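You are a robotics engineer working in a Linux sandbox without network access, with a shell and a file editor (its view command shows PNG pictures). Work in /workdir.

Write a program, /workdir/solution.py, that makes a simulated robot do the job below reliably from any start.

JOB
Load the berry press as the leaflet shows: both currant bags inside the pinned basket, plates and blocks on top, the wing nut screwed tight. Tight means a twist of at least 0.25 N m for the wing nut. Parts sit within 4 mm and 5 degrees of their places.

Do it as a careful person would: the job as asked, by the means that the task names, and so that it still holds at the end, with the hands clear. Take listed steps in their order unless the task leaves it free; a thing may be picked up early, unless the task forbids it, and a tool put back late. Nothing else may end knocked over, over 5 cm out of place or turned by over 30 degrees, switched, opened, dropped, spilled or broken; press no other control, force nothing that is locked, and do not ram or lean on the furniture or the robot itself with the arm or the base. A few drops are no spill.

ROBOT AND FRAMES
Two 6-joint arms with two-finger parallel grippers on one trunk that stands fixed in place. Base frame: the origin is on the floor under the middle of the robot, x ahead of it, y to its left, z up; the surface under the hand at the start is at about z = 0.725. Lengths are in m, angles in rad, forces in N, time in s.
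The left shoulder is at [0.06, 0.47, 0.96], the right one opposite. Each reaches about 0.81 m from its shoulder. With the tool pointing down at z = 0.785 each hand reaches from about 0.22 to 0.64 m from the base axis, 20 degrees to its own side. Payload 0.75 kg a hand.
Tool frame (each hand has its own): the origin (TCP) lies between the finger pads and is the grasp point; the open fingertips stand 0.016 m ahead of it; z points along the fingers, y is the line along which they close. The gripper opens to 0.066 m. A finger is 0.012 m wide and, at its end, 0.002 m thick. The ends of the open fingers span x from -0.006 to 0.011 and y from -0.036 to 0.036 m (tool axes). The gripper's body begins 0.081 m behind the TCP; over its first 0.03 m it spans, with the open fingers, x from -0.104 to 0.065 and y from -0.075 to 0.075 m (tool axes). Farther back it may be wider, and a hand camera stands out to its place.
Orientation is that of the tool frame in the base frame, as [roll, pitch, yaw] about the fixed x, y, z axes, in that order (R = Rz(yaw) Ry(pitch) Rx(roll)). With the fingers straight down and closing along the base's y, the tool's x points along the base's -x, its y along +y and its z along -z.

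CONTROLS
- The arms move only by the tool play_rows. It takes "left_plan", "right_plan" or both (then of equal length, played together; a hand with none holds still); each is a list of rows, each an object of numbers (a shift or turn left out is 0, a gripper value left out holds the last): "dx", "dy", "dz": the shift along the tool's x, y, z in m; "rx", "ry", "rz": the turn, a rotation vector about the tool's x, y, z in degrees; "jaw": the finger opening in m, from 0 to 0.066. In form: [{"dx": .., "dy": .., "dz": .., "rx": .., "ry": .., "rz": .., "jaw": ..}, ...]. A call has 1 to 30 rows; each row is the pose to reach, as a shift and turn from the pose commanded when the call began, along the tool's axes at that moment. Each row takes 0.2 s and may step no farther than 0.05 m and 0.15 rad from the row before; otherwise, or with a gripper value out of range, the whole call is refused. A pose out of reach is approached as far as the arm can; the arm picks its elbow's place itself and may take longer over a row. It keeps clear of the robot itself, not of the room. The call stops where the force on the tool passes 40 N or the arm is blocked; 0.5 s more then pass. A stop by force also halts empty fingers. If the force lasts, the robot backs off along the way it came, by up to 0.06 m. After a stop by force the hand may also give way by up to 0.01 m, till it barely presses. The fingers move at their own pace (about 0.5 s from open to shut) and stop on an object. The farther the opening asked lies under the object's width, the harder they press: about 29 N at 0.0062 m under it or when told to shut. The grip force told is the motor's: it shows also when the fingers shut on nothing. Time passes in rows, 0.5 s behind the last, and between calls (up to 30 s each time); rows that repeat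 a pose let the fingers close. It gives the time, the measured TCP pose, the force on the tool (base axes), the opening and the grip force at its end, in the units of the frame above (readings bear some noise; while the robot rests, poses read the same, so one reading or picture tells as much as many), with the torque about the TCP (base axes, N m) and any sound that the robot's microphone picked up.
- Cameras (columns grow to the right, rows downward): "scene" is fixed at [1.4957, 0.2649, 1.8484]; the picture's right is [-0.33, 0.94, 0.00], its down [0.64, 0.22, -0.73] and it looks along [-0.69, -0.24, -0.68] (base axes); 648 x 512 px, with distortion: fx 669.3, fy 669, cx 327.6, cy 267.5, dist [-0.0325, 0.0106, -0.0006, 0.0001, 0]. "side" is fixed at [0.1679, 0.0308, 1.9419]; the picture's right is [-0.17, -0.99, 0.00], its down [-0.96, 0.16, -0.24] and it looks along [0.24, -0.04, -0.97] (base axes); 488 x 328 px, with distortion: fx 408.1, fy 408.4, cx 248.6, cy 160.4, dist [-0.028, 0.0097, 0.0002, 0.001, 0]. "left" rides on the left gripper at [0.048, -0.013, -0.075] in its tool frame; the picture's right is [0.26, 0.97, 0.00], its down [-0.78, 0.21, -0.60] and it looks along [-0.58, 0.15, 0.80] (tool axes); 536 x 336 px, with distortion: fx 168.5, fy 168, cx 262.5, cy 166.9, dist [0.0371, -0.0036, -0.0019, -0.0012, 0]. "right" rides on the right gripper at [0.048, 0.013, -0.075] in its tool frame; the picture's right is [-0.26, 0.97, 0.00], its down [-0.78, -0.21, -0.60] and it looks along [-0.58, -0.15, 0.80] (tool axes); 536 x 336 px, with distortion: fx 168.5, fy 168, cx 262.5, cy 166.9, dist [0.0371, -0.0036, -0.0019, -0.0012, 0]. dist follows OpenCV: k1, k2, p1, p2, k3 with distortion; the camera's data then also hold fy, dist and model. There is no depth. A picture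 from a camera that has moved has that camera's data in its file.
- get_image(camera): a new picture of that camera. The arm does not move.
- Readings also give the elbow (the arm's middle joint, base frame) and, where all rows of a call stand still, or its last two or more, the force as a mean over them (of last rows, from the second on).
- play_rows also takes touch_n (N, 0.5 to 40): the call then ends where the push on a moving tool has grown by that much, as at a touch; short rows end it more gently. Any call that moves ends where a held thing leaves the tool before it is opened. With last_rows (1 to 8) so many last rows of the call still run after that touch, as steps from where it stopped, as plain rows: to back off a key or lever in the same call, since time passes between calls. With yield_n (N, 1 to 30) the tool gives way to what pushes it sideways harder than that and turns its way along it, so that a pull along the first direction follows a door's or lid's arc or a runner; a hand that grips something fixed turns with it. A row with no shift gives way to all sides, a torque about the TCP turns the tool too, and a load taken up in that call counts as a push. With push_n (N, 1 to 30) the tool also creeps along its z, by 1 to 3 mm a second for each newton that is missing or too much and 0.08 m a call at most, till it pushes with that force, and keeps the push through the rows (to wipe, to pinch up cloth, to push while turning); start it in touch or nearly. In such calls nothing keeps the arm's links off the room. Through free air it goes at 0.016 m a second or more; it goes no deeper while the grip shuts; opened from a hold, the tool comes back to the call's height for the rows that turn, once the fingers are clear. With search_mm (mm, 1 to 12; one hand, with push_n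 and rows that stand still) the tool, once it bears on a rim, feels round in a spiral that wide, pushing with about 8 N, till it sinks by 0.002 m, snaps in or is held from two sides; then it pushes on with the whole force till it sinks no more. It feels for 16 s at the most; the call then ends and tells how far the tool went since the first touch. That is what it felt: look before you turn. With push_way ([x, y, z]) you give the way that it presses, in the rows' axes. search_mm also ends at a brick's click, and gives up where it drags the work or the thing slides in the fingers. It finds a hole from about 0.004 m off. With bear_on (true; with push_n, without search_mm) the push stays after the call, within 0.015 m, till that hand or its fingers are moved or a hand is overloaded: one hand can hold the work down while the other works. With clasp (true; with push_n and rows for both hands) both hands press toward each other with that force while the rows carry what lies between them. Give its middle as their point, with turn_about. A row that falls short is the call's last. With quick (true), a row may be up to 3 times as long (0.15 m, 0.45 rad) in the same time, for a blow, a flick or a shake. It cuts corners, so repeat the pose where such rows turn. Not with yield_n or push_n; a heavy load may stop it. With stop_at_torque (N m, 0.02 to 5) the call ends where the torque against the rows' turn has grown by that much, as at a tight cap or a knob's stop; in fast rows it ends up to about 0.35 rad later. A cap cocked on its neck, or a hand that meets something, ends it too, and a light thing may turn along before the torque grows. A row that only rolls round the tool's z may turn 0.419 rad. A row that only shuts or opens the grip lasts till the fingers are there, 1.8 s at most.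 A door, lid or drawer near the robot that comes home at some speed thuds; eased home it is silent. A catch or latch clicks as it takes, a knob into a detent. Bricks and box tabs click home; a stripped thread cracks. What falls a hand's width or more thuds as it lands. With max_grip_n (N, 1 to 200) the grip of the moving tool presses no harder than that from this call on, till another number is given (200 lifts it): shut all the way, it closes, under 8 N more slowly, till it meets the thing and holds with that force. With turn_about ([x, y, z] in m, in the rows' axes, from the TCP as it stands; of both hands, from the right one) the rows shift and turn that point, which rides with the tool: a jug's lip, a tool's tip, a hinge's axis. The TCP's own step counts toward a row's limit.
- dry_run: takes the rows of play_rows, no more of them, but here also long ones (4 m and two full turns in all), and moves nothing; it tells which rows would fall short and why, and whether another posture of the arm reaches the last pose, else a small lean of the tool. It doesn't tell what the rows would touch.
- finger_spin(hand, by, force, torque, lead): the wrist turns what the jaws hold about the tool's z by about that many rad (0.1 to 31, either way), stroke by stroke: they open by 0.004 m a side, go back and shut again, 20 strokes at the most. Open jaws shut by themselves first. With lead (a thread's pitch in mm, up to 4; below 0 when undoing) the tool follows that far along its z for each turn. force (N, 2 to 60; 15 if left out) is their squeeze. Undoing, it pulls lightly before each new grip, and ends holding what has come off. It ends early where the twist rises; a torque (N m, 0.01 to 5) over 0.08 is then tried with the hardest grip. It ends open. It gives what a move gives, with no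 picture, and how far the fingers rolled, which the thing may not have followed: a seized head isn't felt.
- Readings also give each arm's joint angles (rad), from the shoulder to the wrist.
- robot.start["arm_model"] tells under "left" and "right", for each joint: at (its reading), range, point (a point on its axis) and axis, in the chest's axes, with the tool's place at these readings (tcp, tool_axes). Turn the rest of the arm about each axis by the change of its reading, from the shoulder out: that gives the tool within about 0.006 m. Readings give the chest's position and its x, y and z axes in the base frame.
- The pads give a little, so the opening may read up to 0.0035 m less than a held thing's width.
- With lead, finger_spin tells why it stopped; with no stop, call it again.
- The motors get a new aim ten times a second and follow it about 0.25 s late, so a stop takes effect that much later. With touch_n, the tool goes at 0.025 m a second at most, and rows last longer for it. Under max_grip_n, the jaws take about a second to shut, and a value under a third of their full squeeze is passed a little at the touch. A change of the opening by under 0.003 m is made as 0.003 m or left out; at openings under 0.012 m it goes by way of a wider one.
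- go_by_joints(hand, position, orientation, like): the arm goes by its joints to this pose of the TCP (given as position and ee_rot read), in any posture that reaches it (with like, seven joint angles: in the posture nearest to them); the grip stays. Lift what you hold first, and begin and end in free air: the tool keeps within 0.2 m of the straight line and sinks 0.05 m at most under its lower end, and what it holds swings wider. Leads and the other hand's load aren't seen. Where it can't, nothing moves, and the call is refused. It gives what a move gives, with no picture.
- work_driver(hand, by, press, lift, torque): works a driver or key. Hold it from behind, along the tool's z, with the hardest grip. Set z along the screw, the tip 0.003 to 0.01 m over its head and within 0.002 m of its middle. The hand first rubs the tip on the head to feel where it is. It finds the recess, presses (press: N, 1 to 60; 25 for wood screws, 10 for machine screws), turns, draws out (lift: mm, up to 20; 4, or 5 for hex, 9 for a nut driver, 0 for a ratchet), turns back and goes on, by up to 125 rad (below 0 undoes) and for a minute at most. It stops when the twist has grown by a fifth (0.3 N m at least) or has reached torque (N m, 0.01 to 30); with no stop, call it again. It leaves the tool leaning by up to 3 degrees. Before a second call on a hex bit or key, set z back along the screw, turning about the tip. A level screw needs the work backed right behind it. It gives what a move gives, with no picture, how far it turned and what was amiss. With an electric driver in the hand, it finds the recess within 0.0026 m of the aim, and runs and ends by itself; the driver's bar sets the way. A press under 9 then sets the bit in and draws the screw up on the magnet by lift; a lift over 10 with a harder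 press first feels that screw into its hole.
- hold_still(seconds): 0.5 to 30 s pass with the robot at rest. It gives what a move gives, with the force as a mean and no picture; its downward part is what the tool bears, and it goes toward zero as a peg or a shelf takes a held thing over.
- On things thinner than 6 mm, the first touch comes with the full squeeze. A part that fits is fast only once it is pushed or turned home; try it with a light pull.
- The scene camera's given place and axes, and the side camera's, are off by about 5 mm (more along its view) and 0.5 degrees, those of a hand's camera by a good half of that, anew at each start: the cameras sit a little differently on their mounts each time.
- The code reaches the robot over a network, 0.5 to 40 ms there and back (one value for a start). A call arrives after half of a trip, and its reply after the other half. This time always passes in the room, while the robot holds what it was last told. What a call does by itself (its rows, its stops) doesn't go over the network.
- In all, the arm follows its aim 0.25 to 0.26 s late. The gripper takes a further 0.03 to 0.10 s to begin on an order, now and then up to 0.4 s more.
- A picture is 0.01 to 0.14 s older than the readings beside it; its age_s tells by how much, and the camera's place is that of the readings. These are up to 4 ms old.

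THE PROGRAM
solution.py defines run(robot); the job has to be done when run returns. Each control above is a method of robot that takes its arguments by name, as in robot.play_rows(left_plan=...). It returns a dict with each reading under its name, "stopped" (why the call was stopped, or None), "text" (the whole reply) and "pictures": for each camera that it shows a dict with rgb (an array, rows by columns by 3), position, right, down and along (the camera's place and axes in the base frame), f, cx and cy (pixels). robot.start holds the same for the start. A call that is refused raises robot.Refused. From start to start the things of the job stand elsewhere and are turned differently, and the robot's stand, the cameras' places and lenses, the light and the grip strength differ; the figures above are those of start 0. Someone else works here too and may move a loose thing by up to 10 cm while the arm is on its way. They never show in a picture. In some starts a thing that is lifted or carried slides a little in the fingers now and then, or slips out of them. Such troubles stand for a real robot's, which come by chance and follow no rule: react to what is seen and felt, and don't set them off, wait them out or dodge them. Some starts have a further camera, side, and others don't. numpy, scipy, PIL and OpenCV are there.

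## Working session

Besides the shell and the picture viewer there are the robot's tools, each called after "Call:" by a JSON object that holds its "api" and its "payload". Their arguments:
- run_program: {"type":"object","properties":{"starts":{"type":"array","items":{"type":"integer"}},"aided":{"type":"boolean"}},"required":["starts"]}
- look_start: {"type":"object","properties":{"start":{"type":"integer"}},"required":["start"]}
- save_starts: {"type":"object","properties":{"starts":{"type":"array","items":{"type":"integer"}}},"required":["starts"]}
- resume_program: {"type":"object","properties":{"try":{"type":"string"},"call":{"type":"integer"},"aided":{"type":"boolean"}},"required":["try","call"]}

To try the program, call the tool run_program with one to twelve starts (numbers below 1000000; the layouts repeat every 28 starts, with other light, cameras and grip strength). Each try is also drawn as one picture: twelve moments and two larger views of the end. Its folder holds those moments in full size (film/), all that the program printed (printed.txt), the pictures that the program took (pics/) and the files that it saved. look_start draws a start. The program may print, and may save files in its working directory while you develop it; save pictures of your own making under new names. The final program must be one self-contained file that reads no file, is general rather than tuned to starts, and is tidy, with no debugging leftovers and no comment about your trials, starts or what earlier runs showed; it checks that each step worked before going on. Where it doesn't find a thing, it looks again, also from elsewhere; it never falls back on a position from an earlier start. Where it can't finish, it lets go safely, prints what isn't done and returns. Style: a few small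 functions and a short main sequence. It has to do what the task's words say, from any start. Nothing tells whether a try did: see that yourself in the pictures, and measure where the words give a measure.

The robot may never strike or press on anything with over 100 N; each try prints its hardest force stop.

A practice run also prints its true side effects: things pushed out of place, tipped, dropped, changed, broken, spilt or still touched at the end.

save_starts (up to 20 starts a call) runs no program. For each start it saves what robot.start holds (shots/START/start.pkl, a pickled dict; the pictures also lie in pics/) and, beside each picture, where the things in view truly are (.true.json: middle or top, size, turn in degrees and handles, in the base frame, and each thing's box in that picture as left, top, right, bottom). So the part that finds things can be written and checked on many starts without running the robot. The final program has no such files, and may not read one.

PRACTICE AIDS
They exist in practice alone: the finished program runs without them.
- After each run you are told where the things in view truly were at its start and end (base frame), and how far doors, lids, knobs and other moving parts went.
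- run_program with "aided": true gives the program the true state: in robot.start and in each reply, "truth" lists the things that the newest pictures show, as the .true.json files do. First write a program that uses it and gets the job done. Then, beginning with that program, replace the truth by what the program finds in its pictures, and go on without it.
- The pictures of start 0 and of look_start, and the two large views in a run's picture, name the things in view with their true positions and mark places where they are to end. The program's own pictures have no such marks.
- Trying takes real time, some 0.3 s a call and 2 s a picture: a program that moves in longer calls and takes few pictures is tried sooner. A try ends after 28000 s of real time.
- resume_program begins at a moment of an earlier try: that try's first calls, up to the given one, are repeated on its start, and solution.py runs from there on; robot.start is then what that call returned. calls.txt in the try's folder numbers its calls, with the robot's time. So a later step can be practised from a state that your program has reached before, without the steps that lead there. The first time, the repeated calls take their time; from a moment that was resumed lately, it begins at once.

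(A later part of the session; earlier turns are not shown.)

```bash
cd /workdir; cat src/d_world.py src/e_arm.py
```

```text
# ---------------------------------------------------------------- where things are

COUNTS = dict(press=1, leaflet=1, black=1, green=1, bag=2, holder=1, plate=2, block=2, nut=1, pin=2)
WOBBLE = spread(1.5, .4)
ON_TABLE = spread((20, 20, .3), (.2, .2, 15))
GOOD_FIT = dict(press=.42, leaflet=.35, black=.4, green=.4, bag=.45, holder=.5, plate=.45, block=.5, nut=.45, pin=.4)
# Changes of pose that leave a thing looking much the same.
STAVES = [turn(z=k * 15.2 * DEG) for k in range(-2, 3)]
LOOKALIKES = dict(press=[turn(z=k * 12 * DEG) for k in range(-2, 3)], black=STAVES, green=STAVES,
                  pin=[np.eye(4), shift(z=.102) @ turn(x=np.pi)])


def resting(kind):
    """How a thing rests on the table, with its middle over the origin."""
    mesh = SHAPES[kind]
    T = turn(x=90 * DEG * (kind == "pin")) @ pose(-mesh.middle)
    return shift(z=-min(apply(T, mesh.cloud)[:, 2].min(), T[2, 3])) @ T


LAST_SEEN = 2  # The weight of a hint at where a thing got lost.
Hint = namedtuple("Hint", "weight kind spot")
Find = namedtuple("Find", "score gain kind T whole")


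class Thing:
    """A thing on the table. T is its pose, or None while that is not known; slot is its part of the filter."""

    def __init__(self, kind, slot):
        self.kind, self.mesh, self.slot = kind, SHAPES[kind], slot
        self.T = None
        self.fit, self.clear, self.corrections, self.mishaps = None, False, 0, []
        self.loose = kind != "leaflet"

    @property
    def middle(self):
        return apply(self.T, self.mesh.middle[None])[0]

    def slop(self, view):
        """The covariance of what flaws of the model and of the picture do to one fit."""
        way = self.middle - view.T[:3, 3]
        L = lever(self.T[:3, 3], self.middle)
        shifts = (way @ way) * (np.outer(way, way) * (.002 / self.mesh.bulk) ** 2 + np.eye(3) * .001 ** 2)
        doubt = block_diag(shifts, np.eye(3) * (.4 * DEG + norm(way) * .002 / self.mesh.bulk) ** 2)
        return L @ doubt @ L.T * dict(bag=6, leaflet=400).get(self.kind, 1)


class World:
    """The poses of all things and the errors of the arms' readings, in one Kalman filter."""

    def __init__(self, robot, arms):
        self.robot, self.arms = robot, arms
        kinds = [kind for kind, count in COUNTS.items() for _ in range(count)]
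        self.things = [Thing(kind, slice(24 + 6 * k, 30 + 6 * k)) for k, kind in enumerate(kinds)]
        self.P = np.eye(24 + 6 * len(kinds))
        self.hints, self.placed, self.extent, self.tight = [], {}, None, False
        for k, arm in enumerate(arms):
            arm.slot, arm.seen = slice(12 * k, 12 * k + 12), arm.read
            # The joints' offsets nearly cancel at the tool, in the middle of its workspace.
            S = arm.sway(shift(.5, .2 * arm.side, TABLE + .1) @ DOWN)[:3, :6] / (3 * MM)
            self.P[arm.slot, arm.slot] = block_diag(inv(np.eye(6) / (3 * DEG) ** 2 + S.T @ S), np.diag(WOBBLE ** 2))

    def known(self, *kinds):
        return [t for t in self.things if t.T is not None and (not kinds or t.kind in kinds)]

    @property
    def press(self):
        if self.things[0].T is None:
            raise Trouble("the press is not where it was")
        return self.things[0]

    def missing(self):
        return [t for t in self.things if t.T is None]

    def loosen(self, node, T, scatter, frame=None):
        """Adds doubt about a pose: scatter holds in the axes and about the origin of frame."""
        frame = pose(T[:3, 3]) if frame is None else frame
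        L = lever(T[:3, 3], frame[:3, 3]) @ np.kron(np.eye(2), frame[:3, :3]) * scatter
        self.P[node.slot, node.slot] += L @ L.T

    def put(self, thing, T, scatter, frame=None):
        thing.T = T
        self.P[thing.slot] = self.P[:, thing.slot] = 0
        self.loosen(thing, T, scatter, frame)

    def unseat(self, thing):
        thing.loose, self.placed = True, {key: t for key, t in self.placed.items() if t is not thing}

    def lose(self, thing, spot):
        thing.T = None
        self.unseat(thing)
        self.hints.append(Hint(LAST_SEEN, thing.kind, spot))

    def doubt(self, arm):
        """The covariance of the tool's pose."""
        S = arm.sway(arm.read)
        return S @ self.P[arm.slot, arm.slot] @ S.T

    def bodies(self, arm, things):
        return [(t.mesh, t.T) for t in things] + finger_bodies(arm.true, arm.width)

    def predict(self, arm):
        """Takes the arm's way since its last picture into account."""
        way = gap(arm.read, arm.seen)
        far = min(norm(way[:3]) / .25 + norm(way[3:]) / 1.5, 1.5)
        kept, wobble, A = .96 * np.exp(-far), slice(arm.slot.start + 6, arm.slot.stop), np.eye(len(self.P))
        arm.errors[6:] *= kept
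        A[wobble] *= kept
        if arm.load:
            A[arm.load.slot, arm.load.slot] = np.kron(np.eye(2), rot(way[3:]))
        self.P = A @ self.P @ A.T
        self.P[wobble, wobble] += np.diag(WOBBLE ** 2) * (1 - kept ** 2)
        if arm.load:
            arm.load.T = arm.true @ arm.in_hand
        for thing in self.known():
            self.loosen(thing, thing.T, spread((.3, .3, .03), (.03, .03, .3)))
        arm.seen = arm.read
        return far

    def correct(self, arm, view, things, step):
        """Applies a step of the filter's state."""
        arm.errors += step[arm.slot]
        view.T = arm.true @ arm.mount
        if arm.load:
            arm.load.T = arm.true @ arm.in_hand
        for thing in things:
            thing.T = nudge(thing.T, step[thing.slot])
        if arm.load:
            arm.in_hand = inv(arm.true) @ arm.load.T

    def align(self, arm, view, slid):
        """Roughly lays the known things on the picture, and a load that slid by itself. Gives the correction made."""
        things, step, pivot = self.known(), np.zeros(len(self.P)), arm.true[:3, 3]
        render, doubt = Render(view, self.bodies(arm, things)), self.doubt(arm)
        fixed = [k for k, t in enumerate(things) if t is not arm.load]
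        off = render.search(fixed, np.sqrt(np.diag(doubt)) + spread(1.5, .2), pivot, 700)
        step[arm.slot] = -self.P[arm.slot, arm.slot] @ arm.sway(arm.read).T @ np.linalg.solve(doubt, off)
        if slid:
            off = render.search([things.index(arm.load)], spread(2.5, 4), pivot)
            step[arm.load.slot] = lever(arm.load.T[:3, 3], pivot) @ off
        self.correct(arm, view, things, step)
        return step

    def update(self, arm, view, coarse=False, slid=False):
        """Lays the known things' edges on the picture, and notes how well each one fits."""
        things, prior, S = self.known(), inv(self.P), arm.sway(arm.read)
        view.T = arm.true @ arm.mount
        total = self.align(arm, view, slid) if coarse else np.zeros(len(prior))
        for reach, blurs in ROUNDS:
            render = Render(view, self.bodies(arm, things))
            edges = {t: render.edges(k) for k, t in enumerate(things)}
            edges = {t: e.scan(reach) for t, e in edges.items() if len(e.uv) >= LEAST_EDGES}
            for blur in blurs:
                H, b, shares = prior.copy(), -prior @ total, {}
                for thing, edge in edges.items():
                    A = np.zeros((6, len(b)))
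                    A[:, thing.slot] = np.eye(6)
                    if thing is not arm.load:
                        A[:, arm.slot] = -lever(thing.T[:3, 3], arm.read[:3, 3]) @ S
                    part, pull, shares[thing] = edge.pull(thing.T, blur)
                    K = A.T @ inv(np.eye(6) + part @ thing.slop(view)) * (slid or thing is not arm.load)
                    H += K @ part @ A
                    b += K @ pull
                step = np.linalg.solve(H, b)
                total += step
                self.correct(arm, view, things, step)
        self.P = inv(H)
        for k, thing in enumerate(things):
            thing.fit = shares[thing] * render.likeness(k) ** .5 if thing in shares else None
            thing.clear = thing in shares and render.shown(k) > .7 and near(view, thing.middle)

    def look(self, arm, anew=()):
        """Takes a picture, brings everything up to date with it, and looks anew for what does not fit."""
        view, far, load = arm.picture(), self.predict(arm), arm.load
        small = load is not None and load.kind == "pin"
        slid = load is not None and (arm.imprint is None or shifted(view, *arm.imprint, slack=small))
        if slid:
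            self.loosen(load, load.T, spread((1.5, .6, 1.5), (1.2, 3.5, 1.5)) / (1 + small), arm.true @ pose(PAD))
        self.update(arm, view, far > .25 or slid, slid)
        if slid and not small:
            self.refit(arm, view, load, arm.true @ pose(PAD), (0, 1, 0), spread(3, 3))
            arm.in_hand = inv(arm.true) @ load.T
        if slid:
            render = Render(view, self.bodies(arm, [load]))
            mask = render.material[render.face] == MATERIALS.index("brass") if small else render.body[render.face] == 0
            arm.imprint = view.relief(), cv2.dilate(mask.astype("f4"), np.ones((5, 5))) * render.free
        doubtful = {t: (t.T, t.middle) for t in self.known()
                    if t.loose and t is not arm.load and (t in anew or t.clear and t.fit < .85 * GOOD_FIT[t.kind])}
        for thing in doubtful:
            thing.T = None
        self.discover(arm, view, [(thing.kind, [T]) for thing, (T, _) in doubtful.items()])
        for thing, (T, spot) in doubtful.items():
            if thing.T is None and (thing.fit or 0) > .7 * GOOD_FIT[thing.kind] and not self.taken(spot):
                thing.T = T
            elif thing.T is None:
                self.lose(thing, spot)
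        return view

    def refit(self, arm, view, thing, frame, axis, scatter):
        """Searches round a thing that may have turned far about an axis of a frame. Takes a clearly better fit."""
        others, pivot = self.bodies(arm, [t for t in self.known() if t is not thing]), frame[:3, 3]
        first, best = thing.T, max(1.3 * (thing.fit or 0), .5 * GOOD_FIT[thing.kind])
        for angle in np.arange(-28, 29, 7) * DEG:
            T = frame @ turn(*angle * np.array(axis)) @ inv(frame) @ first
            step = Render(view, [(thing.mesh, T)] + others).search([0], scatter, pivot, 300)
            T, score = fit(view, thing.mesh, nudge(T, lever(T[:3, 3], pivot) @ step), spread(2, 2.5), others)
            score *= np.exp(-.35 * norm(gap(T, first)[3:]))
            if score > best:
                thing.T, thing.fit, best = T, score, score

    def taken(self, spot):
        """Whether a known thing is at this spot or covers it."""
        ways = [apply(t.T, t.mesh.cloud) - spot for t in self.known() if t.kind != "leaflet"]
        return (any(norm((spot - t.middle)[:2]) < .02 for t in self.known())
                or any(((norm(way[:, :2], axis=1) < .003) & (way[:, 2] > .01)).sum() for way in ways))

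    def identify(self, arm, view, kind, guesses):
        """The best fit of a thing of this kind, starting from some guesses of its pose."""
        mesh, others = SHAPES[kind], self.bodies(arm, self.known())
        lean = np.sqrt(np.diag(self.doubt(arm))[3:5].max()) / DEG

        def attempt(start):
            part = view.window(apply(start, mesh.middle[None])[0], mesh.radius)
            scatter = np.maximum(settled(kind, start)[1] / 2, spread((0, 0, 1 + 2 * lean), (lean, lean, 12)))
            T, score = fit(part, mesh, start, scatter, others)
            render = Render(part, [(mesh, T)] + others)
            whole = render.shown(0) > (.15 if kind == "leaflet" else .7)
            if whole and kind in ("black", "green"):
                score *= Render(part, [(SHAPES["green"], T)] + others).green(0) == (kind == "green")
            return Find(score, render.gain(0), kind, T, whole)

        best = max(map(attempt, guesses), key=attrgetter("score"), default=Find(0, 0, kind, None, False))
        if best.score > .15 and kind in LOOKALIKES:
            best = max((attempt(best.T @ change) for change in LOOKALIKES[kind]), key=attrgetter("score"))
        return best

    def unexplained(self, arm, view):
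        """The tint, against the table's, of what no known thing covers; and what the fingers leave free."""
        render = Render(view, self.bodies(arm, self.known()))
        mask = render.free & (cv2.dilate((render.face > 0).astype("u1"), np.ones((3, 3))) == 0)
        return (view.tint - tint((1, 1, 1))) * mask[..., None], render.free

    def spout_heading(self, arm, view):
        """The press's heading by its spout, a narrow red streak outside the rim. None if the view hides it."""
        render = Render(view, self.bodies(arm, [t for t in self.known() if t is not self.press]))
        r, a = np.meshgrid(np.array([108, 111, 114]) * MM, np.arange(0, 360, 2) * DEG)
        uv = view.project(self.press.T[:3, 3] + np.stack([r * np.sin(a), -r * np.cos(a), 0 * a + 36 * MM], -1))
        red = pick(view.tint[..., 1] * (render.free & (render.face == 0)), uv).mean((1, 2))
        peak = red - np.maximum(np.roll(red, 4), np.roll(red, -4)).clip(0)
        return a[peak.argmax(), 0] if peak.max() > .25 else None

    def candidates(self, arm, view, kind):
        """Groups of poses at which the view may show a thing of this kind that is not known yet."""
        if kind == "leaflet":
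            bodies = self.bodies(arm, self.known())
            behind = [flat(p.T[0, 3] + .2, p.T[1, 3], 0) for p in self.known("press")]
            return [[nudge(T, Render(view, [(SHAPES[kind], T)] + bodies).search(
                [0], spread((40, 60, 0), (0, 0, 7)), T[:3, 3], 1000))] for T in behind if near(view, T[:3, 3])]
        contrast, free = self.unexplained(arm, view)
        return ([matches(view, contrast, kind, spot) for spot in spots(view, contrast, free, kind)]
                + [propped(view, t.T) for t in self.known("holder") if kind == "pin" and near(view, t.middle)])

    def discover(self, arm, view, leads=()):
        """Searches a view for things whose place is not known. What explains most of a spot gets it."""
        kinds = [kind for kind in COUNTS if any(t.kind == kind for t in self.missing())]
        leads = [*leads] + [(kind, guesses) for kind in kinds for guesses in self.candidates(arm, view, kind)]
        finds = [self.identify(arm, view, *lead) for lead in leads]
        claimed, count = [], len(self.known())
        for find in sorted(finds, key=lambda find: -find.gain * find.score):
            wanted = [t for t in self.missing() if t.kind == find.kind]
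            if find.score < .6 * GOOD_FIT[find.kind] or not wanted:
                continue
            spot = apply(find.T, SHAPES[find.kind].middle[None])[0]
            if self.taken(spot) or any(norm(spot - other) < .03 for other in claimed):
                continue
            claimed.append(spot)
            if find.whole and find.score > GOOD_FIT[find.kind]:
                self.put(wanted[0], *settled(find.kind, find.T))
            else:
                self.hints.append(Hint(find.score / GOOD_FIT[find.kind], find.kind, spot))
        if len(self.known()) > count:
            self.update(arm, view)


def shifted(view, relief, mask, slack):
    """Whether the edges of an earlier picture fit better away from where they were, by more than slack pixels."""
    now = np.pad(view.relief(), 12)
    power = cv2.matchTemplate(now ** 2, mask, cv2.TM_CCORR)
    match = cv2.matchTemplate(now, relief * mask, cv2.TM_CCORR) / np.sqrt(power + .01)
    return match[12 - slack:13 + slack, 12 - slack:13 + slack].max() < .88 * match.max()


def near(view, point):
    """Whether the view looks down on a point steeply enough to tell what lies there."""
    way = point - view.T[:3, 3]
    return norm(way[:2]) < -way[2]


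def spots(view, contrast, free, kind):
    """Places, with table round them, whose colour suggests a thing of this kind."""
    mesh, cell = SHAPES[kind], .005
    grid = table_grid(cell, apply(resting(kind), mesh.middle[None])[0, 2])
    colour, plain = np.array(COLOURS[MATERIALS[mesh.material[0]]]), (contrast ** 2).sum(2)
    miss = [((contrast + tint((1, 1, 1)) - painted(colour, np.array(up))) ** 2).sum(2) for up in (0, 1)]
    alike = (np.minimum(*miss) < np.minimum(plain, .1)).astype("f4")
    blur = .45 * mesh.bulk / cell
    blobs = cv2.GaussianBlur(pick(alike, view.project(grid))[..., 0], (0, 0), blur)
    peaks = (blobs == cv2.dilate(blobs, np.ones((2 * int(2 * blur) + 1,) * 2))) & (blobs > .15)
    a, found = np.arange(0, 360, 15) * DEG, []
    for spot in grid[peaks][np.argsort(-blobs[peaks])]:
        ring = view.project(spot + min(mesh.radius + .01, .12) * np.c_[np.cos(a), np.sin(a), 0 * a])
        shown = lookup(free, ring)
        bare = lookup(plain, ring)[shown] < .1
        if near(view, spot) and shown.mean() > .4 and bare.mean() > .5 * (kind != "press"):
            found.append(spot)
    return found[:4]


def matches(view, contrast, kind, spot):
    """The three poses of a thing near a spot whose colours best explain the picture."""
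    mesh, rest, found = SHAPES[kind], resting(kind), []
    part = view.window(spot, mesh.radius)
    left, top = (view.K - part.K)[:2, 2].round().astype(int)
    seen = contrast[top:, left:][:part.valid.shape[0], :part.valid.shape[1]]
    slack = int(min(seen.shape[:2]) * .2) + 1
    seen = cv2.copyMakeBorder(seen, *[slack] * 4, cv2.BORDER_CONSTANT, value=0)
    for yaw in np.arange(0, dict(press=15, block=180, holder=180, nut=180).get(kind, 360), 15) * DEG:
        T = flat(*spot[:2], yaw) @ rest
        middle = apply(T, mesh.middle[None])[0]
        render = Render(part, [(mesh, T)])
        drawn = (render.colour - render.colour[0])[render.face]
        _, best, _, where = cv2.minMaxLoc(2 * cv2.matchTemplate(seen, drawn, cv2.TM_CCORR) - (drawn ** 2).sum())
        ray = part.T[:3, :3] @ inv(part.K) @ np.r_[part.project(middle[None])[0] + where - slack, 1]
        found.append((best, pose(part.T[:3, 3] + ray * (middle[2] - part.T[2, 3]) / ray[2] - middle) @ T))
    return [T for best, T in sorted(found, key=lambda match: -match[0])[:3] if best > 0]


def propped(view, holder):
    """Poses of a pin that leans on the holder's edge and has its head where the picture is yellowest."""
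    poses = np.array([holder @ turn(z=side * 90 * DEG) @ shift(along * MM, out * MM) @ turn(x=25 * DEG)
                      for side, (out, width) in enumerate(((47, 45), (67, 25)) * 2)
                      for along in range(-width, width + 1, 4)])
    yellow = pick(view.tint, view.project(apply(poses, SHAPES["pin"].middle[None])))[:, 0] @ [0, -1, 1]
    return [poses[k] for k in np.argsort(-yellow)[:3] if yellow[k] > .3]


def settled(kind, T):
    """The pose of rest on the table that is nearest to T, and the doubt about it. A propped pin stays as it is."""
    if kind == "pin" and T[2, 2] > .5:
        return T, spread((20, 20, 2), 15)
    rest, middle = resting(kind), apply(T, SHAPES[kind].middle[None])[0]
    R = T[:3, :3] @ rest[:3, :3].T
    return flat(*middle[:2], np.arctan2(R[1, 0] - R[0, 1], R[0, 0] + R[1, 1])) @ rest, ON_TABLE


# ---------------------------------------------------------------- arms

def eased(rows):
    """Shares of a way that takes about that many rows at full pace, and begins and ends gently."""
    t = np.linspace(0, 1, int(1.5 * rows) + 3)[1:]
    return np.sin(t * np.pi / 2) ** 2


def straight(start, end, pace=0.03):
    step = gap(end, start)
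    return [nudge(start, step * t) for t in eased(max(norm(step[:3]) / pace, norm(step[3:]) / 0.1))]


def wiggle(T, reach):
    """Poses that spiral out from T, sideways and in heading, and back again."""
    t = np.linspace(0, 1, 28)[1:]
    size, a = reach * np.minimum(1, 4 * np.minimum(t, 1 - t)), 6 * np.pi * t
    return [nudge(T, step) for step in np.c_[np.cos(a), np.sin(a), 0 * a, 0 * a, 0 * a, .6 * np.sin(a * 2 / 3)]
            * size[:, None] * spread(1, 1)] if reach else []


class Arm:
    """One arm: kinematics, and moves that make up for the friction in its joints."""

    LOWEST = np.array([-2.0, -0.3, 0.33, -2.2, 0.25, -2.95])
    HIGHEST = np.array([2.0, 2.2, 2.5, 2.2, 2.1, 2.95])
    LAG = np.array([[-.13, .25, -.8, -.2, -.2, -.2], [.13, 2.65, .05, .2, .2, .2]]) * DEG
    LAG_RANGE = np.array([.15, .6, .6, .2, .3, .2]) * DEG

    def __init__(self, robot, name):
        model = robot.start["arm_model"][name]
        shoulder, elbow, wrist = np.array(model["point"])[[1, 3, 5]]
        self.robot, self.name = robot, name
        self.side = np.sign(shoulder[1])
        self.shoulder = shoulder + robot.start["chest position"]
        self.upper, self.fore, self.hand = norm([elbow - shoulder, wrist - elbow, model["tcp"] - wrist], axis=1)
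        self.lag = self.LAG.copy()
        self.jaw = OPEN
        self.errors = np.zeros(12)  # Offsets of the six joints, and a nudge of the tool for all else.
        self.greys, self.mounts, self.mount = [], [], None
        self.load = self.source = self.in_hand = self.imprint = None
        self.note(robot.start)
        self.sent = self.read

    @property
    def true(self):
        """Where the tool really is, as far as the pictures tell."""
        return self.reached(self.joints(self.read))

    def picture(self):
        """Takes a picture. The first few also serve to find out how the camera sits on the hand."""
        view = View(self.robot.get_image(camera=self.name)["pictures"][self.name], self.greys)
        self.greys.append(view.grey)
        if len(self.mounts) < 7:
            self.mounts.append(camera_mount(copy(view), self.read, self.width))
            self.mount = nudge(self.mounts[0], np.median([gap(m, self.mounts[0]) for m in self.mounts], 0))
        return view

    def joints(self, T):
        """Azimuth, lift, elbow bend, forearm roll, wrist pitch and spin for tool poses."""
        a, b = self.upper, self.fore
        wrist = T[..., :3, 3] - self.hand * T[..., :3, 2] - self.shoulder
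        far = norm(wrist, axis=-1)
        azimuth = np.arctan2(wrist[..., 1], wrist[..., 0])
        bend = np.arccos(((far ** 2 - a * a - b * b) / (2 * a * b)).clip(-1, 1))
        lift = np.arcsin(wrist[..., 2] / far) + np.arctan2(b * np.sin(bend), a + b * np.cos(bend))
        forearm = Rotation.from_euler("ZY", np.stack([azimuth, bend - lift], -1)).inv().as_matrix()
        G = forearm @ T[..., :3, :3] @ rot((0, -np.pi / 2, 0))
        return np.stack([azimuth, lift, bend, np.arctan2(G[..., 1, 0], -G[..., 2, 0]),
                         np.arccos(G[..., 0, 0].clip(-1, 1)), np.arctan2(G[..., 0, 1], G[..., 0, 2])], -1)

    def tool(self, q):
        azimuth = rot((0, 0, q[0]))
        forearm = azimuth @ rot((0, q[2] - q[1], 0))
        R = forearm @ Rotation.from_euler("XYX", q[3:]).as_matrix() @ rot((0, np.pi / 2, 0))
        elbow = self.shoulder + self.upper * azimuth @ [np.cos(q[1]), 0, np.sin(q[1])]
        return pose(elbow + self.fore * forearm[:, 0] + self.hand * R[:, 2], R)

    def reached(self, readings):
        return nudge(self.tool(readings + self.errors[:6]), self.errors[6:])

    def readings(self, T):
        """What the joints read with the tool at these true poses, or as near to them as it reaches."""
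        q = self.joints(self.within_reach(nudge(T, -self.errors[6:]))) - self.errors[:6]
        q[..., 4] = np.minimum(q[..., 4], self.HIGHEST[4] + .03)
        return q

    def sway(self, T):
        """How each of the errors nudges the tool at a pose."""
        q = self.joints(T)
        return np.c_[np.transpose([gap(self.tool(q + 1e-5 * e), self.tool(q)) / 1e-5 for e in np.eye(6)]), np.eye(6)]

    def within_reach(self, T):
        """Draws poses in toward the shoulder where the elbow would be nearly straight."""
        wrist = T[..., :3, 3] - self.hand * T[..., :3, 2] - self.shoulder
        longest = (self.upper + self.fore) * np.cos(self.LOWEST[2] / 2)
        share = np.sqrt(longest ** 2 - wrist[..., 2:] ** 2) / norm(wrist[..., :2], axis=-1, keepdims=True)
        T = T.copy()
        T[..., :2, 3] -= wrist[..., :2] * (1 - share).clip(0)
        return T

    def forearm(self, T):
        """Points along the underside of the forearm for tool poses."""
        azimuth, lift, bend = np.moveaxis(self.joints(T)[..., None, :3], -1, 0)
        slope = lift - bend
        way = np.stack([np.cos(slope) * np.cos(azimuth), np.cos(slope) * np.sin(azimuth), np.sin(slope)], -1)
        return apply(T, np.array([[0, 0, -self.hand]])) - way * np.linspace(.04, .2, 7)[:, None] - [0, 0, .04]

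    def margin(self, T):
        """How far (rad) the joints stay from their limits with the tool at these true poses."""
        q = self.joints(T) - self.errors[:6]
        return np.minimum(q - self.LOWEST, self.HIGHEST - q).min(-1)

    def note(self, reply):
        rotation = Rotation.from_euler("xyz", reply[self.name + "_ee_rot"]).as_matrix()
        self.read = pose(reply[self.name + "_position"], rotation)
        self.width = reply[self.name + "_width"]
        self.reply = reply

    def jump(self, T):
        """Goes to a pose by the joints, which also makes the commanded pose known."""
        angles = Rotation.from_matrix(T[:3, :3]).as_euler("xyz")
        self.sent = T
        self.note(self.robot.go_by_joints(hand=self.name, position=T[:3, 3].tolist(), orientation=angles.tolist()))

    def give_up(self, reason):
        self.jump(self.read)
        raise Trouble(f"the {self.name} arm was stopped: {reason}")

    def play(self, aims, **guard):
        """Commands these poses one after the other, in rows short enough for the robot."""
        poses = [self.sent]
        for aim in aims:
            last, step = poses[-1], gap(aim, poses[-1])
            count = int(max(norm(step[:3]) / 0.048, norm(step[3:]) / 0.145)) + 1
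            poses += [nudge(last, step * (k + 1) / count) for k in range(count)]
        for first in range(1, len(poses), 30):
            steps = [gap(inv(self.sent) @ T, np.eye(4)) / spread(1000, 1) for T in poses[first:first + 30]]
            rows = [dict(zip(("dx", "dy", "dz", "rx", "ry", "rz"), step.tolist()), jaw=self.jaw) for step in steps]
            self.note(self.robot.play_rows(**{self.name + "_plan": rows}, **guard))
            self.sent = poses[first + len(rows) - 1]
            if self.reply["stopped"] or norm(gap(self.sent, self.read)[:3]) > .08:
                self.give_up(self.reply["stopped"] or "it fell short")
            if self.load and self.width < EMPTY:
                self.give_up("the fingers are empty")

    def follow(self, path, free=True, **guard):
        """Leads the tool through poses. Each joint is commanded ahead by its lag for the way that it moves.

        The shoulder's lag grows with the reach. In free air, what is left of the error corrects the lags.
        """
        at, aim, way, aims = self.joints(self.read), self.joints(self.sent), np.full(6, -1), []
        for q, T in zip(self.readings(np.array(path)), path):
            moves, lag = np.abs(q - at) > 0.05 * DEG, self.lag.copy()
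            lag[:, 1] *= .4 + 1.2 * norm((T[:3, 3] - self.shoulder)[:2])
            way = np.where(moves, q > at, way)
            aim = np.where(moves, q + lag[way, range(6)], aim)
            at = np.where(moves, q, at)
            aims.append(self.tool(aim))
        self.play(aims + aims[-1:], **guard)
        if free and norm(gap(self.tool(at), self.read)[:2]) > .02:
            self.give_up("it strayed")
        if free and norm(gap(self.tool(at), self.read)[:3]) > .007:
            self.jump(self.sent)  # A row that falls short leaves the robot's commanded pose apart from this one.
        if free:
            moved = np.flatnonzero(way >= 0)
            self.lag[way[moved], moved] += 0.3 * (at - self.joints(self.read))[moved]
            self.lag = self.lag.clip(self.LAG - self.LAG_RANGE, self.LAG + self.LAG_RANGE)

    def line(self, goal, pace=0.02, free=True):
        self.follow(straight(self.true, goal, pace), free)

    def grip(self, opening):
        """Moves the fingers, once the hand no longer bears down on anything."""
        for _ in range(8):
            if self.reply[self.name + "_wrist_force"][2] > 11:
                self.play([shift(z=MM) @ self.sent])
        for _ in range(3):
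            with suppress(Trouble):
                self.jaw = min(opening, OPEN)
                return self.play([self.sent] * 3)
            self.jaw = min(max(self.width, 0), OPEN)  # The fingertips may have caught on the table.
            self.line(shift(z=1.5 * MM) @ self.true, free=False)
        raise Trouble("the fingers cannot move")
```

```bash
cd /workdir; cat src/f_plan.py src/g_grasp.py
```

```text
# ---------------------------------------------------------------- ways through the room

# Boxes round the hand in the tool frame: hand camera, rail, camera bracket, wrist.
HAND = Mesh.cover(MM * np.concatenate([box(28, 71, -30, 30, -92, -55), box(-41, 41, -79, 79, -116, -65),
                                       box(-119, -30, -27, 27, -142, -85), box(-45, 45, -41, 41, -240, -110)]), .012)
FINGER_SKIN = Mesh.cover(FINGERS[1].quads, .005)


def hand_points(opening):
    finger = FINGER_SKIN + [0, opening / 2, 0]
    return np.concatenate([HAND, finger, finger * [1, -1, 1]])


class Terrain:
    """The height of what stands on and round the table, seen from above."""

    CELL, CORNER = .0015, np.array([0, -.75])

    def __init__(self, world, without=()):
        self.heights, self.widened = np.full((700, 1000), TABLE - .003, "f4"), {}
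        self.heights[:int(.18 / self.CELL)] = .835  # The robot's platform.
        for hint in world.hints:
            if hint[:2] == (LAST_SEEN, "press"):  # Its spindle may stand anywhere round there.
                centre = np.array(self.cells(hint.spot))[::-1].tolist()
                cv2.circle(self.heights, centre, int(.2 / self.CELL), THREAD, -1)
        self.heights[:, int(1.42 / self.CELL):] = 2  # The wall on the left.
        for thing in world.known():
            if thing not in without:
                points = apply(thing.T, thing.mesh.skin)
                np.maximum.at(self.heights, self.cells(points), points[:, 2].astype("f4"))

    def cells(self, points):
        index = ((points[..., :2] - self.CORNER) / self.CELL).astype(int)
        return index[..., 0].clip(0, 699), index[..., 1].clip(0, 999)

    def room(self, points, margin):
        """How far sets of points stay above everything within a margin round them."""
        if margin not in self.widened:
            disk = cv2.getStructuringElement(cv2.MORPH_ELLIPSE, (2 * round(margin / self.CELL) + 1,) * 2)
            self.widened[margin] = cv2.dilate(self.heights, disk)
        return (points[..., 2] - self.widened[margin][self.cells(points)]).min(-1)


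def route(world, arm, goal):
    """Tool poses that lead to the goal over all things. A load is kept low, so that it cannot fall far."""
    start, terrain = arm.true, Terrain(world, [arm.load])
    points = [hand_points(arm.jaw), hand_points(arm.width)]
    if arm.load:
        points.append(apply(arm.in_hand, arm.load.mesh.cloud))
    a, b = arm.readings(np.array([start, goal]))
    across = np.array([arm.reached(q) for q in np.linspace(a, b, 2 + int(pacing(arm, [start, goal])[-1] * 1.5))])
    apart = cdist(across[:, :2, 3], across[:, :2, 3]) + cdist(*[pacing(arm, across)[:, None]] * 2) * .008
    if arm.load:
        across[:, 2, 3] = np.minimum(across[:, 2, 3], start[2, 3])
    for _ in range(3):
        room = np.minimum(terrain.room(apply(across, np.concatenate(points)), .025) - .028,
                          terrain.room(arm.forearm(across), .04))
        need = np.minimum(-room, TABLE + .36 - across[:, 2, 3])
        across[:, 2, 3] += (need - (8 if arm.load else 1.5) * apart ** 2).max(1).clip(0)
        across = np.array([arm.reached(q) for q in arm.readings(across)])
    rows = pacing(arm, across)
    path = [arm.reached(q) for q in interp1d(rows / rows[-1], arm.readings(across), axis=0)(eased(rows[-1]))]
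    return straight(start, level(start, across[0])) + path + straight(level(goal, across[-1]), goal)


def level(T, other):
    """A pose, raised to the height of another."""
    return shift(z=other[2, 3] - T[2, 3]) @ T


def pacing(arm, poses):
    """How many rows at full pace it takes to get from the first of some tool poses to each one."""
    poses = np.array(poses)
    turns, shifts = np.diff(arm.readings(poses), axis=0), np.diff(poses[:, :3, 3], axis=0)
    return np.r_[0, np.cumsum(np.maximum(abs(turns).max(1) / .11, norm(shifts, axis=1) / .035) + .001)]


def travel(world, arm, goal):
    """Takes an arm to a pose, once the other one is out of the way."""
    for other in world.arms:
        if other is not arm and norm((other.true - home(other))[:3, 3]) > .05:
            other.follow(route(world, other, home(other)))
    arm.follow(route(world, arm, goal))


def home(arm):
    return shift(.28, .44 * arm.side, TABLE + .3) @ DOWN


def strain(arm, tools):
    """A cost for the arm's posture at tool poses; infinite out of reach."""
    margin = arm.margin(tools)
    return np.where(margin > .03, (1 - margin / .3).clip(0) ** 2, np.inf)


def view_of(world, point, distance, arms=None, yaw=0.0):
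    """Takes the best placed arm to where its camera looks down on a point, turned by about yaw, and looks."""
    angles = DEG * np.array(list(product(range(-90, 91, 30), range(-40, 21, 10), range(-30, 31, 15))))
    tools = np.tile(np.eye(4), (len(angles), 1, 1))
    tools[:, :3, :3] = Rotation.from_euler("ZYX", angles + [yaw, 0, 0]).as_matrix()
    tools = pose(point) @ tools @ DOWN @ shift(x=-.01, z=-distance)
    room = Terrain(world).room(apply(tools, hand_points(OPEN)), .025)
    costs = (angles ** 2 * [.3, 3, 3]).sum(1) + (.03 - room).clip(0) * 1e3
    arms = arms or world.arms
    costs = np.array([costs + strain(arm, tools) for arm in arms])
    which, k = np.unravel_index(costs.argmin(), costs.shape)
    if costs[which, k] > 10:
        return view_of(world, point, distance + .04, arms, yaw) if distance < .35 else None
    arms[which].jaw = OPEN
    travel(world, arms[which], tools[k])
    return arms[which]


# ---------------------------------------------------------------- places on the press

FLOOR, THREAD = TABLE + 33.6 * MM, TABLE + 168.4 * MM
# The parts in the leaflet's order, with their sides of the press. Side 1 is the spout's.
SIDES = dict(bag=(0, 1), black=(0,), green=(1,), pin=(0, 1), plate=(0, 1), block=(0, 1), nut=(0,))
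TURNS = dict(pin=range(0, 360, 20), block=(0, 180), nut=range(0, 360, 20))
BAG_PLAY = np.array([1.5 * MM, 1.5 * MM, 1.5 * DEG])  # How far a bag may be off before its half has to follow it.
Seat = namedtuple("Seat", "kind side degrees")


def seats(kind, sides):
    return [Seat(kind, side, degrees) for side in sides for degrees in TURNS.get(kind, (0,))]


def place(world, kind, side):
    """Where a part belongs."""
    x, z = dict(pin=(77, 91.3), plate=(0, 106), block=(21, 133.6), nut=(0, 168.4)).get(kind, (0, 33.6))
    press = world.press.T
    return flat(*press[:2, 3], heading(press) + side * np.pi) @ shift(x * MM, 0, z * MM)


def seat_pose(world, seat, height=0):
    """Where to bring a part, while it is that high (mm): as near to its place as the parts that are in allow."""
    kind, side, degrees = seat
    T, sign = place(world, kind, side), 1 - 2 * side

    def point(name, x=0, y=0, z=0):
        return apply(world.placed[name].T, MM * np.array([[x, y, z]]))[0]

    if kind == "bag":
        T = T @ shift(y=.7 * MM)  # Room for a finger between the bags.
    elif kind in ("black", "green") and height > 20:
        x, y, _ = apply(inv(T), point(("bag", side), z=66)[None])[0]
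        off = np.array([x, y, heading(inv(T) @ world.placed["bag", side].T)])
        T = T @ flat(*off - off.clip(-BAG_PLAY, BAG_PLAY), 0)
    elif kind == "pin":
        T[:2, 3] = (point(("black", 0), 77 * sign, z=84) + 2 * point(("green", 1), -77 * sign, z=98))[:2] / 3
    elif kind == "plate":
        T[:2, 3] = (T[:2, 3] + point((("black", 0), ("green", 1))[side], z=90)[:2]) / 2
    elif kind == "block":
        a, b = point(("plate", 0), 21 * sign, 29, 27.6), point(("plate", 1), -21 * sign, 29, 27.6)
        x, _, z = apply(inv(T), (a + b)[None] / 2)[0]
        T = flat(*(T @ shift(x / 2))[:2, 3], np.arctan2(b[0] - a[0], a[1] - b[1]), T[2, 3] + z)
    return T @ turn(z=degrees * DEG)


def misfit(world, kind, side):
    """How far a part is from its place, with 1 for as much as may pass."""
    thing, goal = world.placed[kind, side], place(world, kind, side)
    marks = thing.mesh.middle[None] if kind in ("pin", "nut") else thing.mesh.crown
    miss = min((apply(thing.T, marks) - apply(goal @ turn(z=angle), marks) for angle in (0, np.pi)), key=norm) / MM
    return max(norm(miss.mean(0)) / (3.5 + 1.5 * (kind == "pin")), norm(miss, axis=1).max() / (5.5 + (kind == "bag")))


# ---------------------------------------------------------------- grasps

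# tool is a pose in the thing's frame. Rough grasps serve only to shift a thing on the table.
Grasp = namedtuple("Grasp", "tool width cost rough")
Option = namedtuple("Option", "cost arm grasp where spare")
Move = namedtuple("Move", "cost thing arm grasp spare where seat")
NO_MOVE, RELAY_COST = Move(np.inf, *[None] * 6), 1.5


def grasps(width, contacts, leans=range(-45, 46, 5), skews=(0,), rough=False):
    """Contacts are x, y, z (mm), the turn of the closing line from the thing's y (degrees), and a cost."""
    return [Grasp(pose(np.array(point) * MM) @ turn(z=(yaw + flip) * DEG) @ DOWN @ turn(y=lean * DEG)
                  @ turn(x=skew * DEG) @ pose(-PAD), width * MM, cost + (skew / 12) ** 2, rough or skew != 0)
            for *point, yaw, cost in contacts for flip in (0, 180) for lean in leans for skew in skews]


def on_arc(radius, height, angles, cost):
    return [(-radius * np.sin(a * DEG), radius * np.cos(a * DEG), height, a, (a / cost) ** 2) for a in angles]


SKEWED = dict(leans=range(-40, 41, 20), skews=(-24, -16, -8, 8, 16, 24))
HALF_GRASPS = grasps(8, on_arc(61, 86, np.arange(-3, 4) * 15.2, 35))
GRASPS = dict(
    bag=grasps(43, [(x, 31 - x * x / 220, 58, -x / 4, (x / 20) ** 2) for x in range(-24, 25, 6)])
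    + grasps(43, [(0, 31, 52, 0, 0)], **SKEWED),
    black=HALF_GRASPS,
    green=HALF_GRASPS,
    plate=grasps(14, [(x, 29, 22, 0, (x / 30) ** 2) for x in range(-30, 31, 6)])
    + grasps(18, [(0, 29, 32.5, 90, 1)], rough=True) + grasps(14, [(0, 29, 25, 0, 0)], **SKEWED),
    block=grasps(22, [(0, y, 17, 90, (y / 30) ** 2) for y in range(-30, 31, 6)])
    + grasps(22, [(0, 0, 17, 90, 0)], **SKEWED),
    nut=grasps(31, [(0, 0, 25, a, (a / 60) ** 2) for a in (-30, -15, 0, 15, 30)])
    + grasps(31, [(0, 0, 27, 0, 0)], **SKEWED),
    pin=grasps(16, [(0, 0, 52, 90, 0)], [0, -15, -30, -45, -49, -53, -57, -61, -65])
    + grasps(16, [(0, 0, 51, 90, 0)], [*range(-130, -49, 10), *range(50, 131, 10)], range(-18, 19, 6), True)
    + grasps(6, [(0, 0, z, 90, 1) for z in (22, 32)], [*range(-120, -59, 15), *range(60, 121, 15)], rough=True))
# A long part should not stick out of the camera's picture.
GRASPS["block"] = [g._replace(cost=g.cost + (max(inv(g.tool)[0, 3] - .012, 0) / .012) ** 2) for g in GRASPS["block"]]
SPARE, TIGHT_SPARE = 16 * MM, 5 * MM


def present_grasp(arm):
    return Grasp(inv(arm.in_hand), arm.width, 0, False)


def posture_cost(arm, tools):
    """A cost for straining the arm and for leaning the tool."""
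    return strain(arm, tools) + .5 * (np.arccos(-tools[..., 2, 2].clip(-1, 1)) / (40 * DEG)) ** 2


def crowding(terrain, arm, tools, opening):
    """A cost for how near the arm comes to things on its way down to tool poses."""
    points = apply(tools, hand_points(opening))
    close = [terrain.room(points, margin * MM) < least * MM for margin, least in ((1.5, 0), (3, 1), (4.5, 2), (7.5, 3))]
    return np.select([terrain.room(arm.forearm(tools), .035) < 0] + close, [np.inf, np.inf, 1.5, .6, .2], 0)


def distrust(thing, tools):
    """A cost for grasps that are like those which went wrong with this thing."""
    return sum(np.exp(-((tools - tool) ** 2 * [4, 4, 4, 4000]).sum((1, 2))) for tool in thing.mishaps)


def options(world, thing, poses, taking, usable=None, arms=None):
    """The ways to take a thing from these poses, or to seat it at them; the cheapest first."""
    terrain, found = Terrain(world, [thing]), []
    usable = [g for g in usable or GRASPS[thing.kind] if taking or not g.rough]
    for width, group in groupby(usable, attrgetter("width")):
        group = list(group)
        holds = np.array([g.tool for g in group])
        for T, arm, spare in product(poses, arms or world.arms, (SPARE, SPARE / 2) if taking else (TIGHT_SPARE,)):
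            tools = T @ holds
            costs = posture_cost(arm, tools) + strain(arm, shift(z=.04) @ tools) + .8 * (spare == SPARE / 2)
            costs += distrust(thing, holds) / 2
            within = np.flatnonzero(costs < np.inf)
            costs[within] += crowding(terrain, arm, tools[within], width + spare)
            found += [Option(cost + g.cost / 2, arm, g, T, spare) for cost, g in zip(costs, group) if cost < np.inf]
    return sorted(found, key=attrgetter("cost"))


def free_spots(world, thing, terrain, keep_out):
    """Poses of rest on the table with room all round."""
    others = np.concatenate([keep_out] + [apply(t.T, t.mesh.cloud)[:, :2] for t in world.known() if t is not thing])
    tree, rest, grid = cKDTree(others), resting(thing.kind), table_grid(.03).reshape(-1, 3)
    grid = grid[terrain.room(grid[:, None], .03) > 0]
    poses = np.array([flat(x, y, yaw * DEG) @ rest for x, y, _ in grid for yaw in range(0, 360, 20)])
    points = apply(poses, thing.mesh.cloud[::len(thing.mesh.cloud) // 80])[..., :2]
    low, high = world.extent
    inside = ((points > low) & (points < high)).all((1, 2))
    return poses[inside][tree.query(points[inside], distance_upper_bound=.02)[0].min(1) > .02]


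def stopover(world, thing, picks, places=(), keep_out=np.empty((0, 2))):
    """The best move to a free spot of the table from which one of the places can be served."""
    legs = [varied(ends, resting(thing.kind)) for ends in ((picks, places) if places else (picks,))]
    terrain = Terrain(world, [thing])
    spots = free_spots(world, thing, terrain, keep_out)
    if not all(legs) or not len(spots):
        return NO_MOVE
    costs = [np.array([o.cost + posture_cost(o.arm, spots @ o.grasp.tool) for o in ends]) for ends in legs]
    ways = 3 * norm(spots[:, :2, 3] - thing.T[:2, 3], axis=1)

    def best(ends, costs, spot):
        likely = [ends[k]._replace(cost=costs[k]) for k in np.argsort(costs)[:4]]
        return min((o._replace(cost=o.cost + crowding(terrain, o.arm, spot @ o.grasp.tool, o.grasp.width + SPARE))
                    for o in likely), key=attrgetter("cost"))

    move, least = NO_MOVE, ways + sum(c.min(0) for c in costs)
    for k in np.argsort(least)[:300]:
        if least[k] < move.cost:
            first, *_ = ends = [best(ends, c[:, k], spots[k]) for ends, c in zip(legs, costs)]
            cost = ways[k] + sum(o.cost for o in ends)
            if cost < move.cost:
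                move = Move(cost, thing, first.arm, first.grasp, first.spare, spots[k], None)
    return move


def varied(found, rest):
    """Of each arm the best options, unlike in their slant, that keep the hand over the table for a thing at rest."""
    clear = [o for o in found if apply(rest @ o.grasp.tool, HAND)[:, 2].min() > 0]
    best = {(o.arm, *np.round(o.grasp.tool[:3, 1:3] * 5).ravel()): o for o in clear[::-1]}.values()
    ranked = sorted(best, key=attrgetter("cost"))
    return [o for arm in {o.arm for o in ranked} for o in [o for o in ranked if o.arm is arm][:30]]


def plan(world, thing, seats):
    """The best next move of a thing toward one of the seats."""
    poses = [seat_pose(world, seat) for seat in seats]
    picks, places = options(world, thing, [thing.T], True), options(world, thing, poses, False)
    if not picks or not places:
        return NO_MOVE
    taking, seat_of = {(o.arm, id(o.grasp)): o for o in picks[::-1]}, dict(zip(map(id, poses), seats))
    moves = [NO_MOVE] + [Move(pick.cost + o.cost, thing, o.arm, o.grasp, pick.spare, o.where, seat_of[id(o.where)])
                         for o in places if (pick := taking.get((o.arm, id(o.grasp))))]
    if min(move.cost for move in moves) > picks[0].cost + places[0].cost + RELAY_COST:
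        move = stopover(world, thing, picks, places)
        moves.append(move._replace(cost=move.cost + RELAY_COST))
    return min(moves, key=attrgetter("cost"))
```

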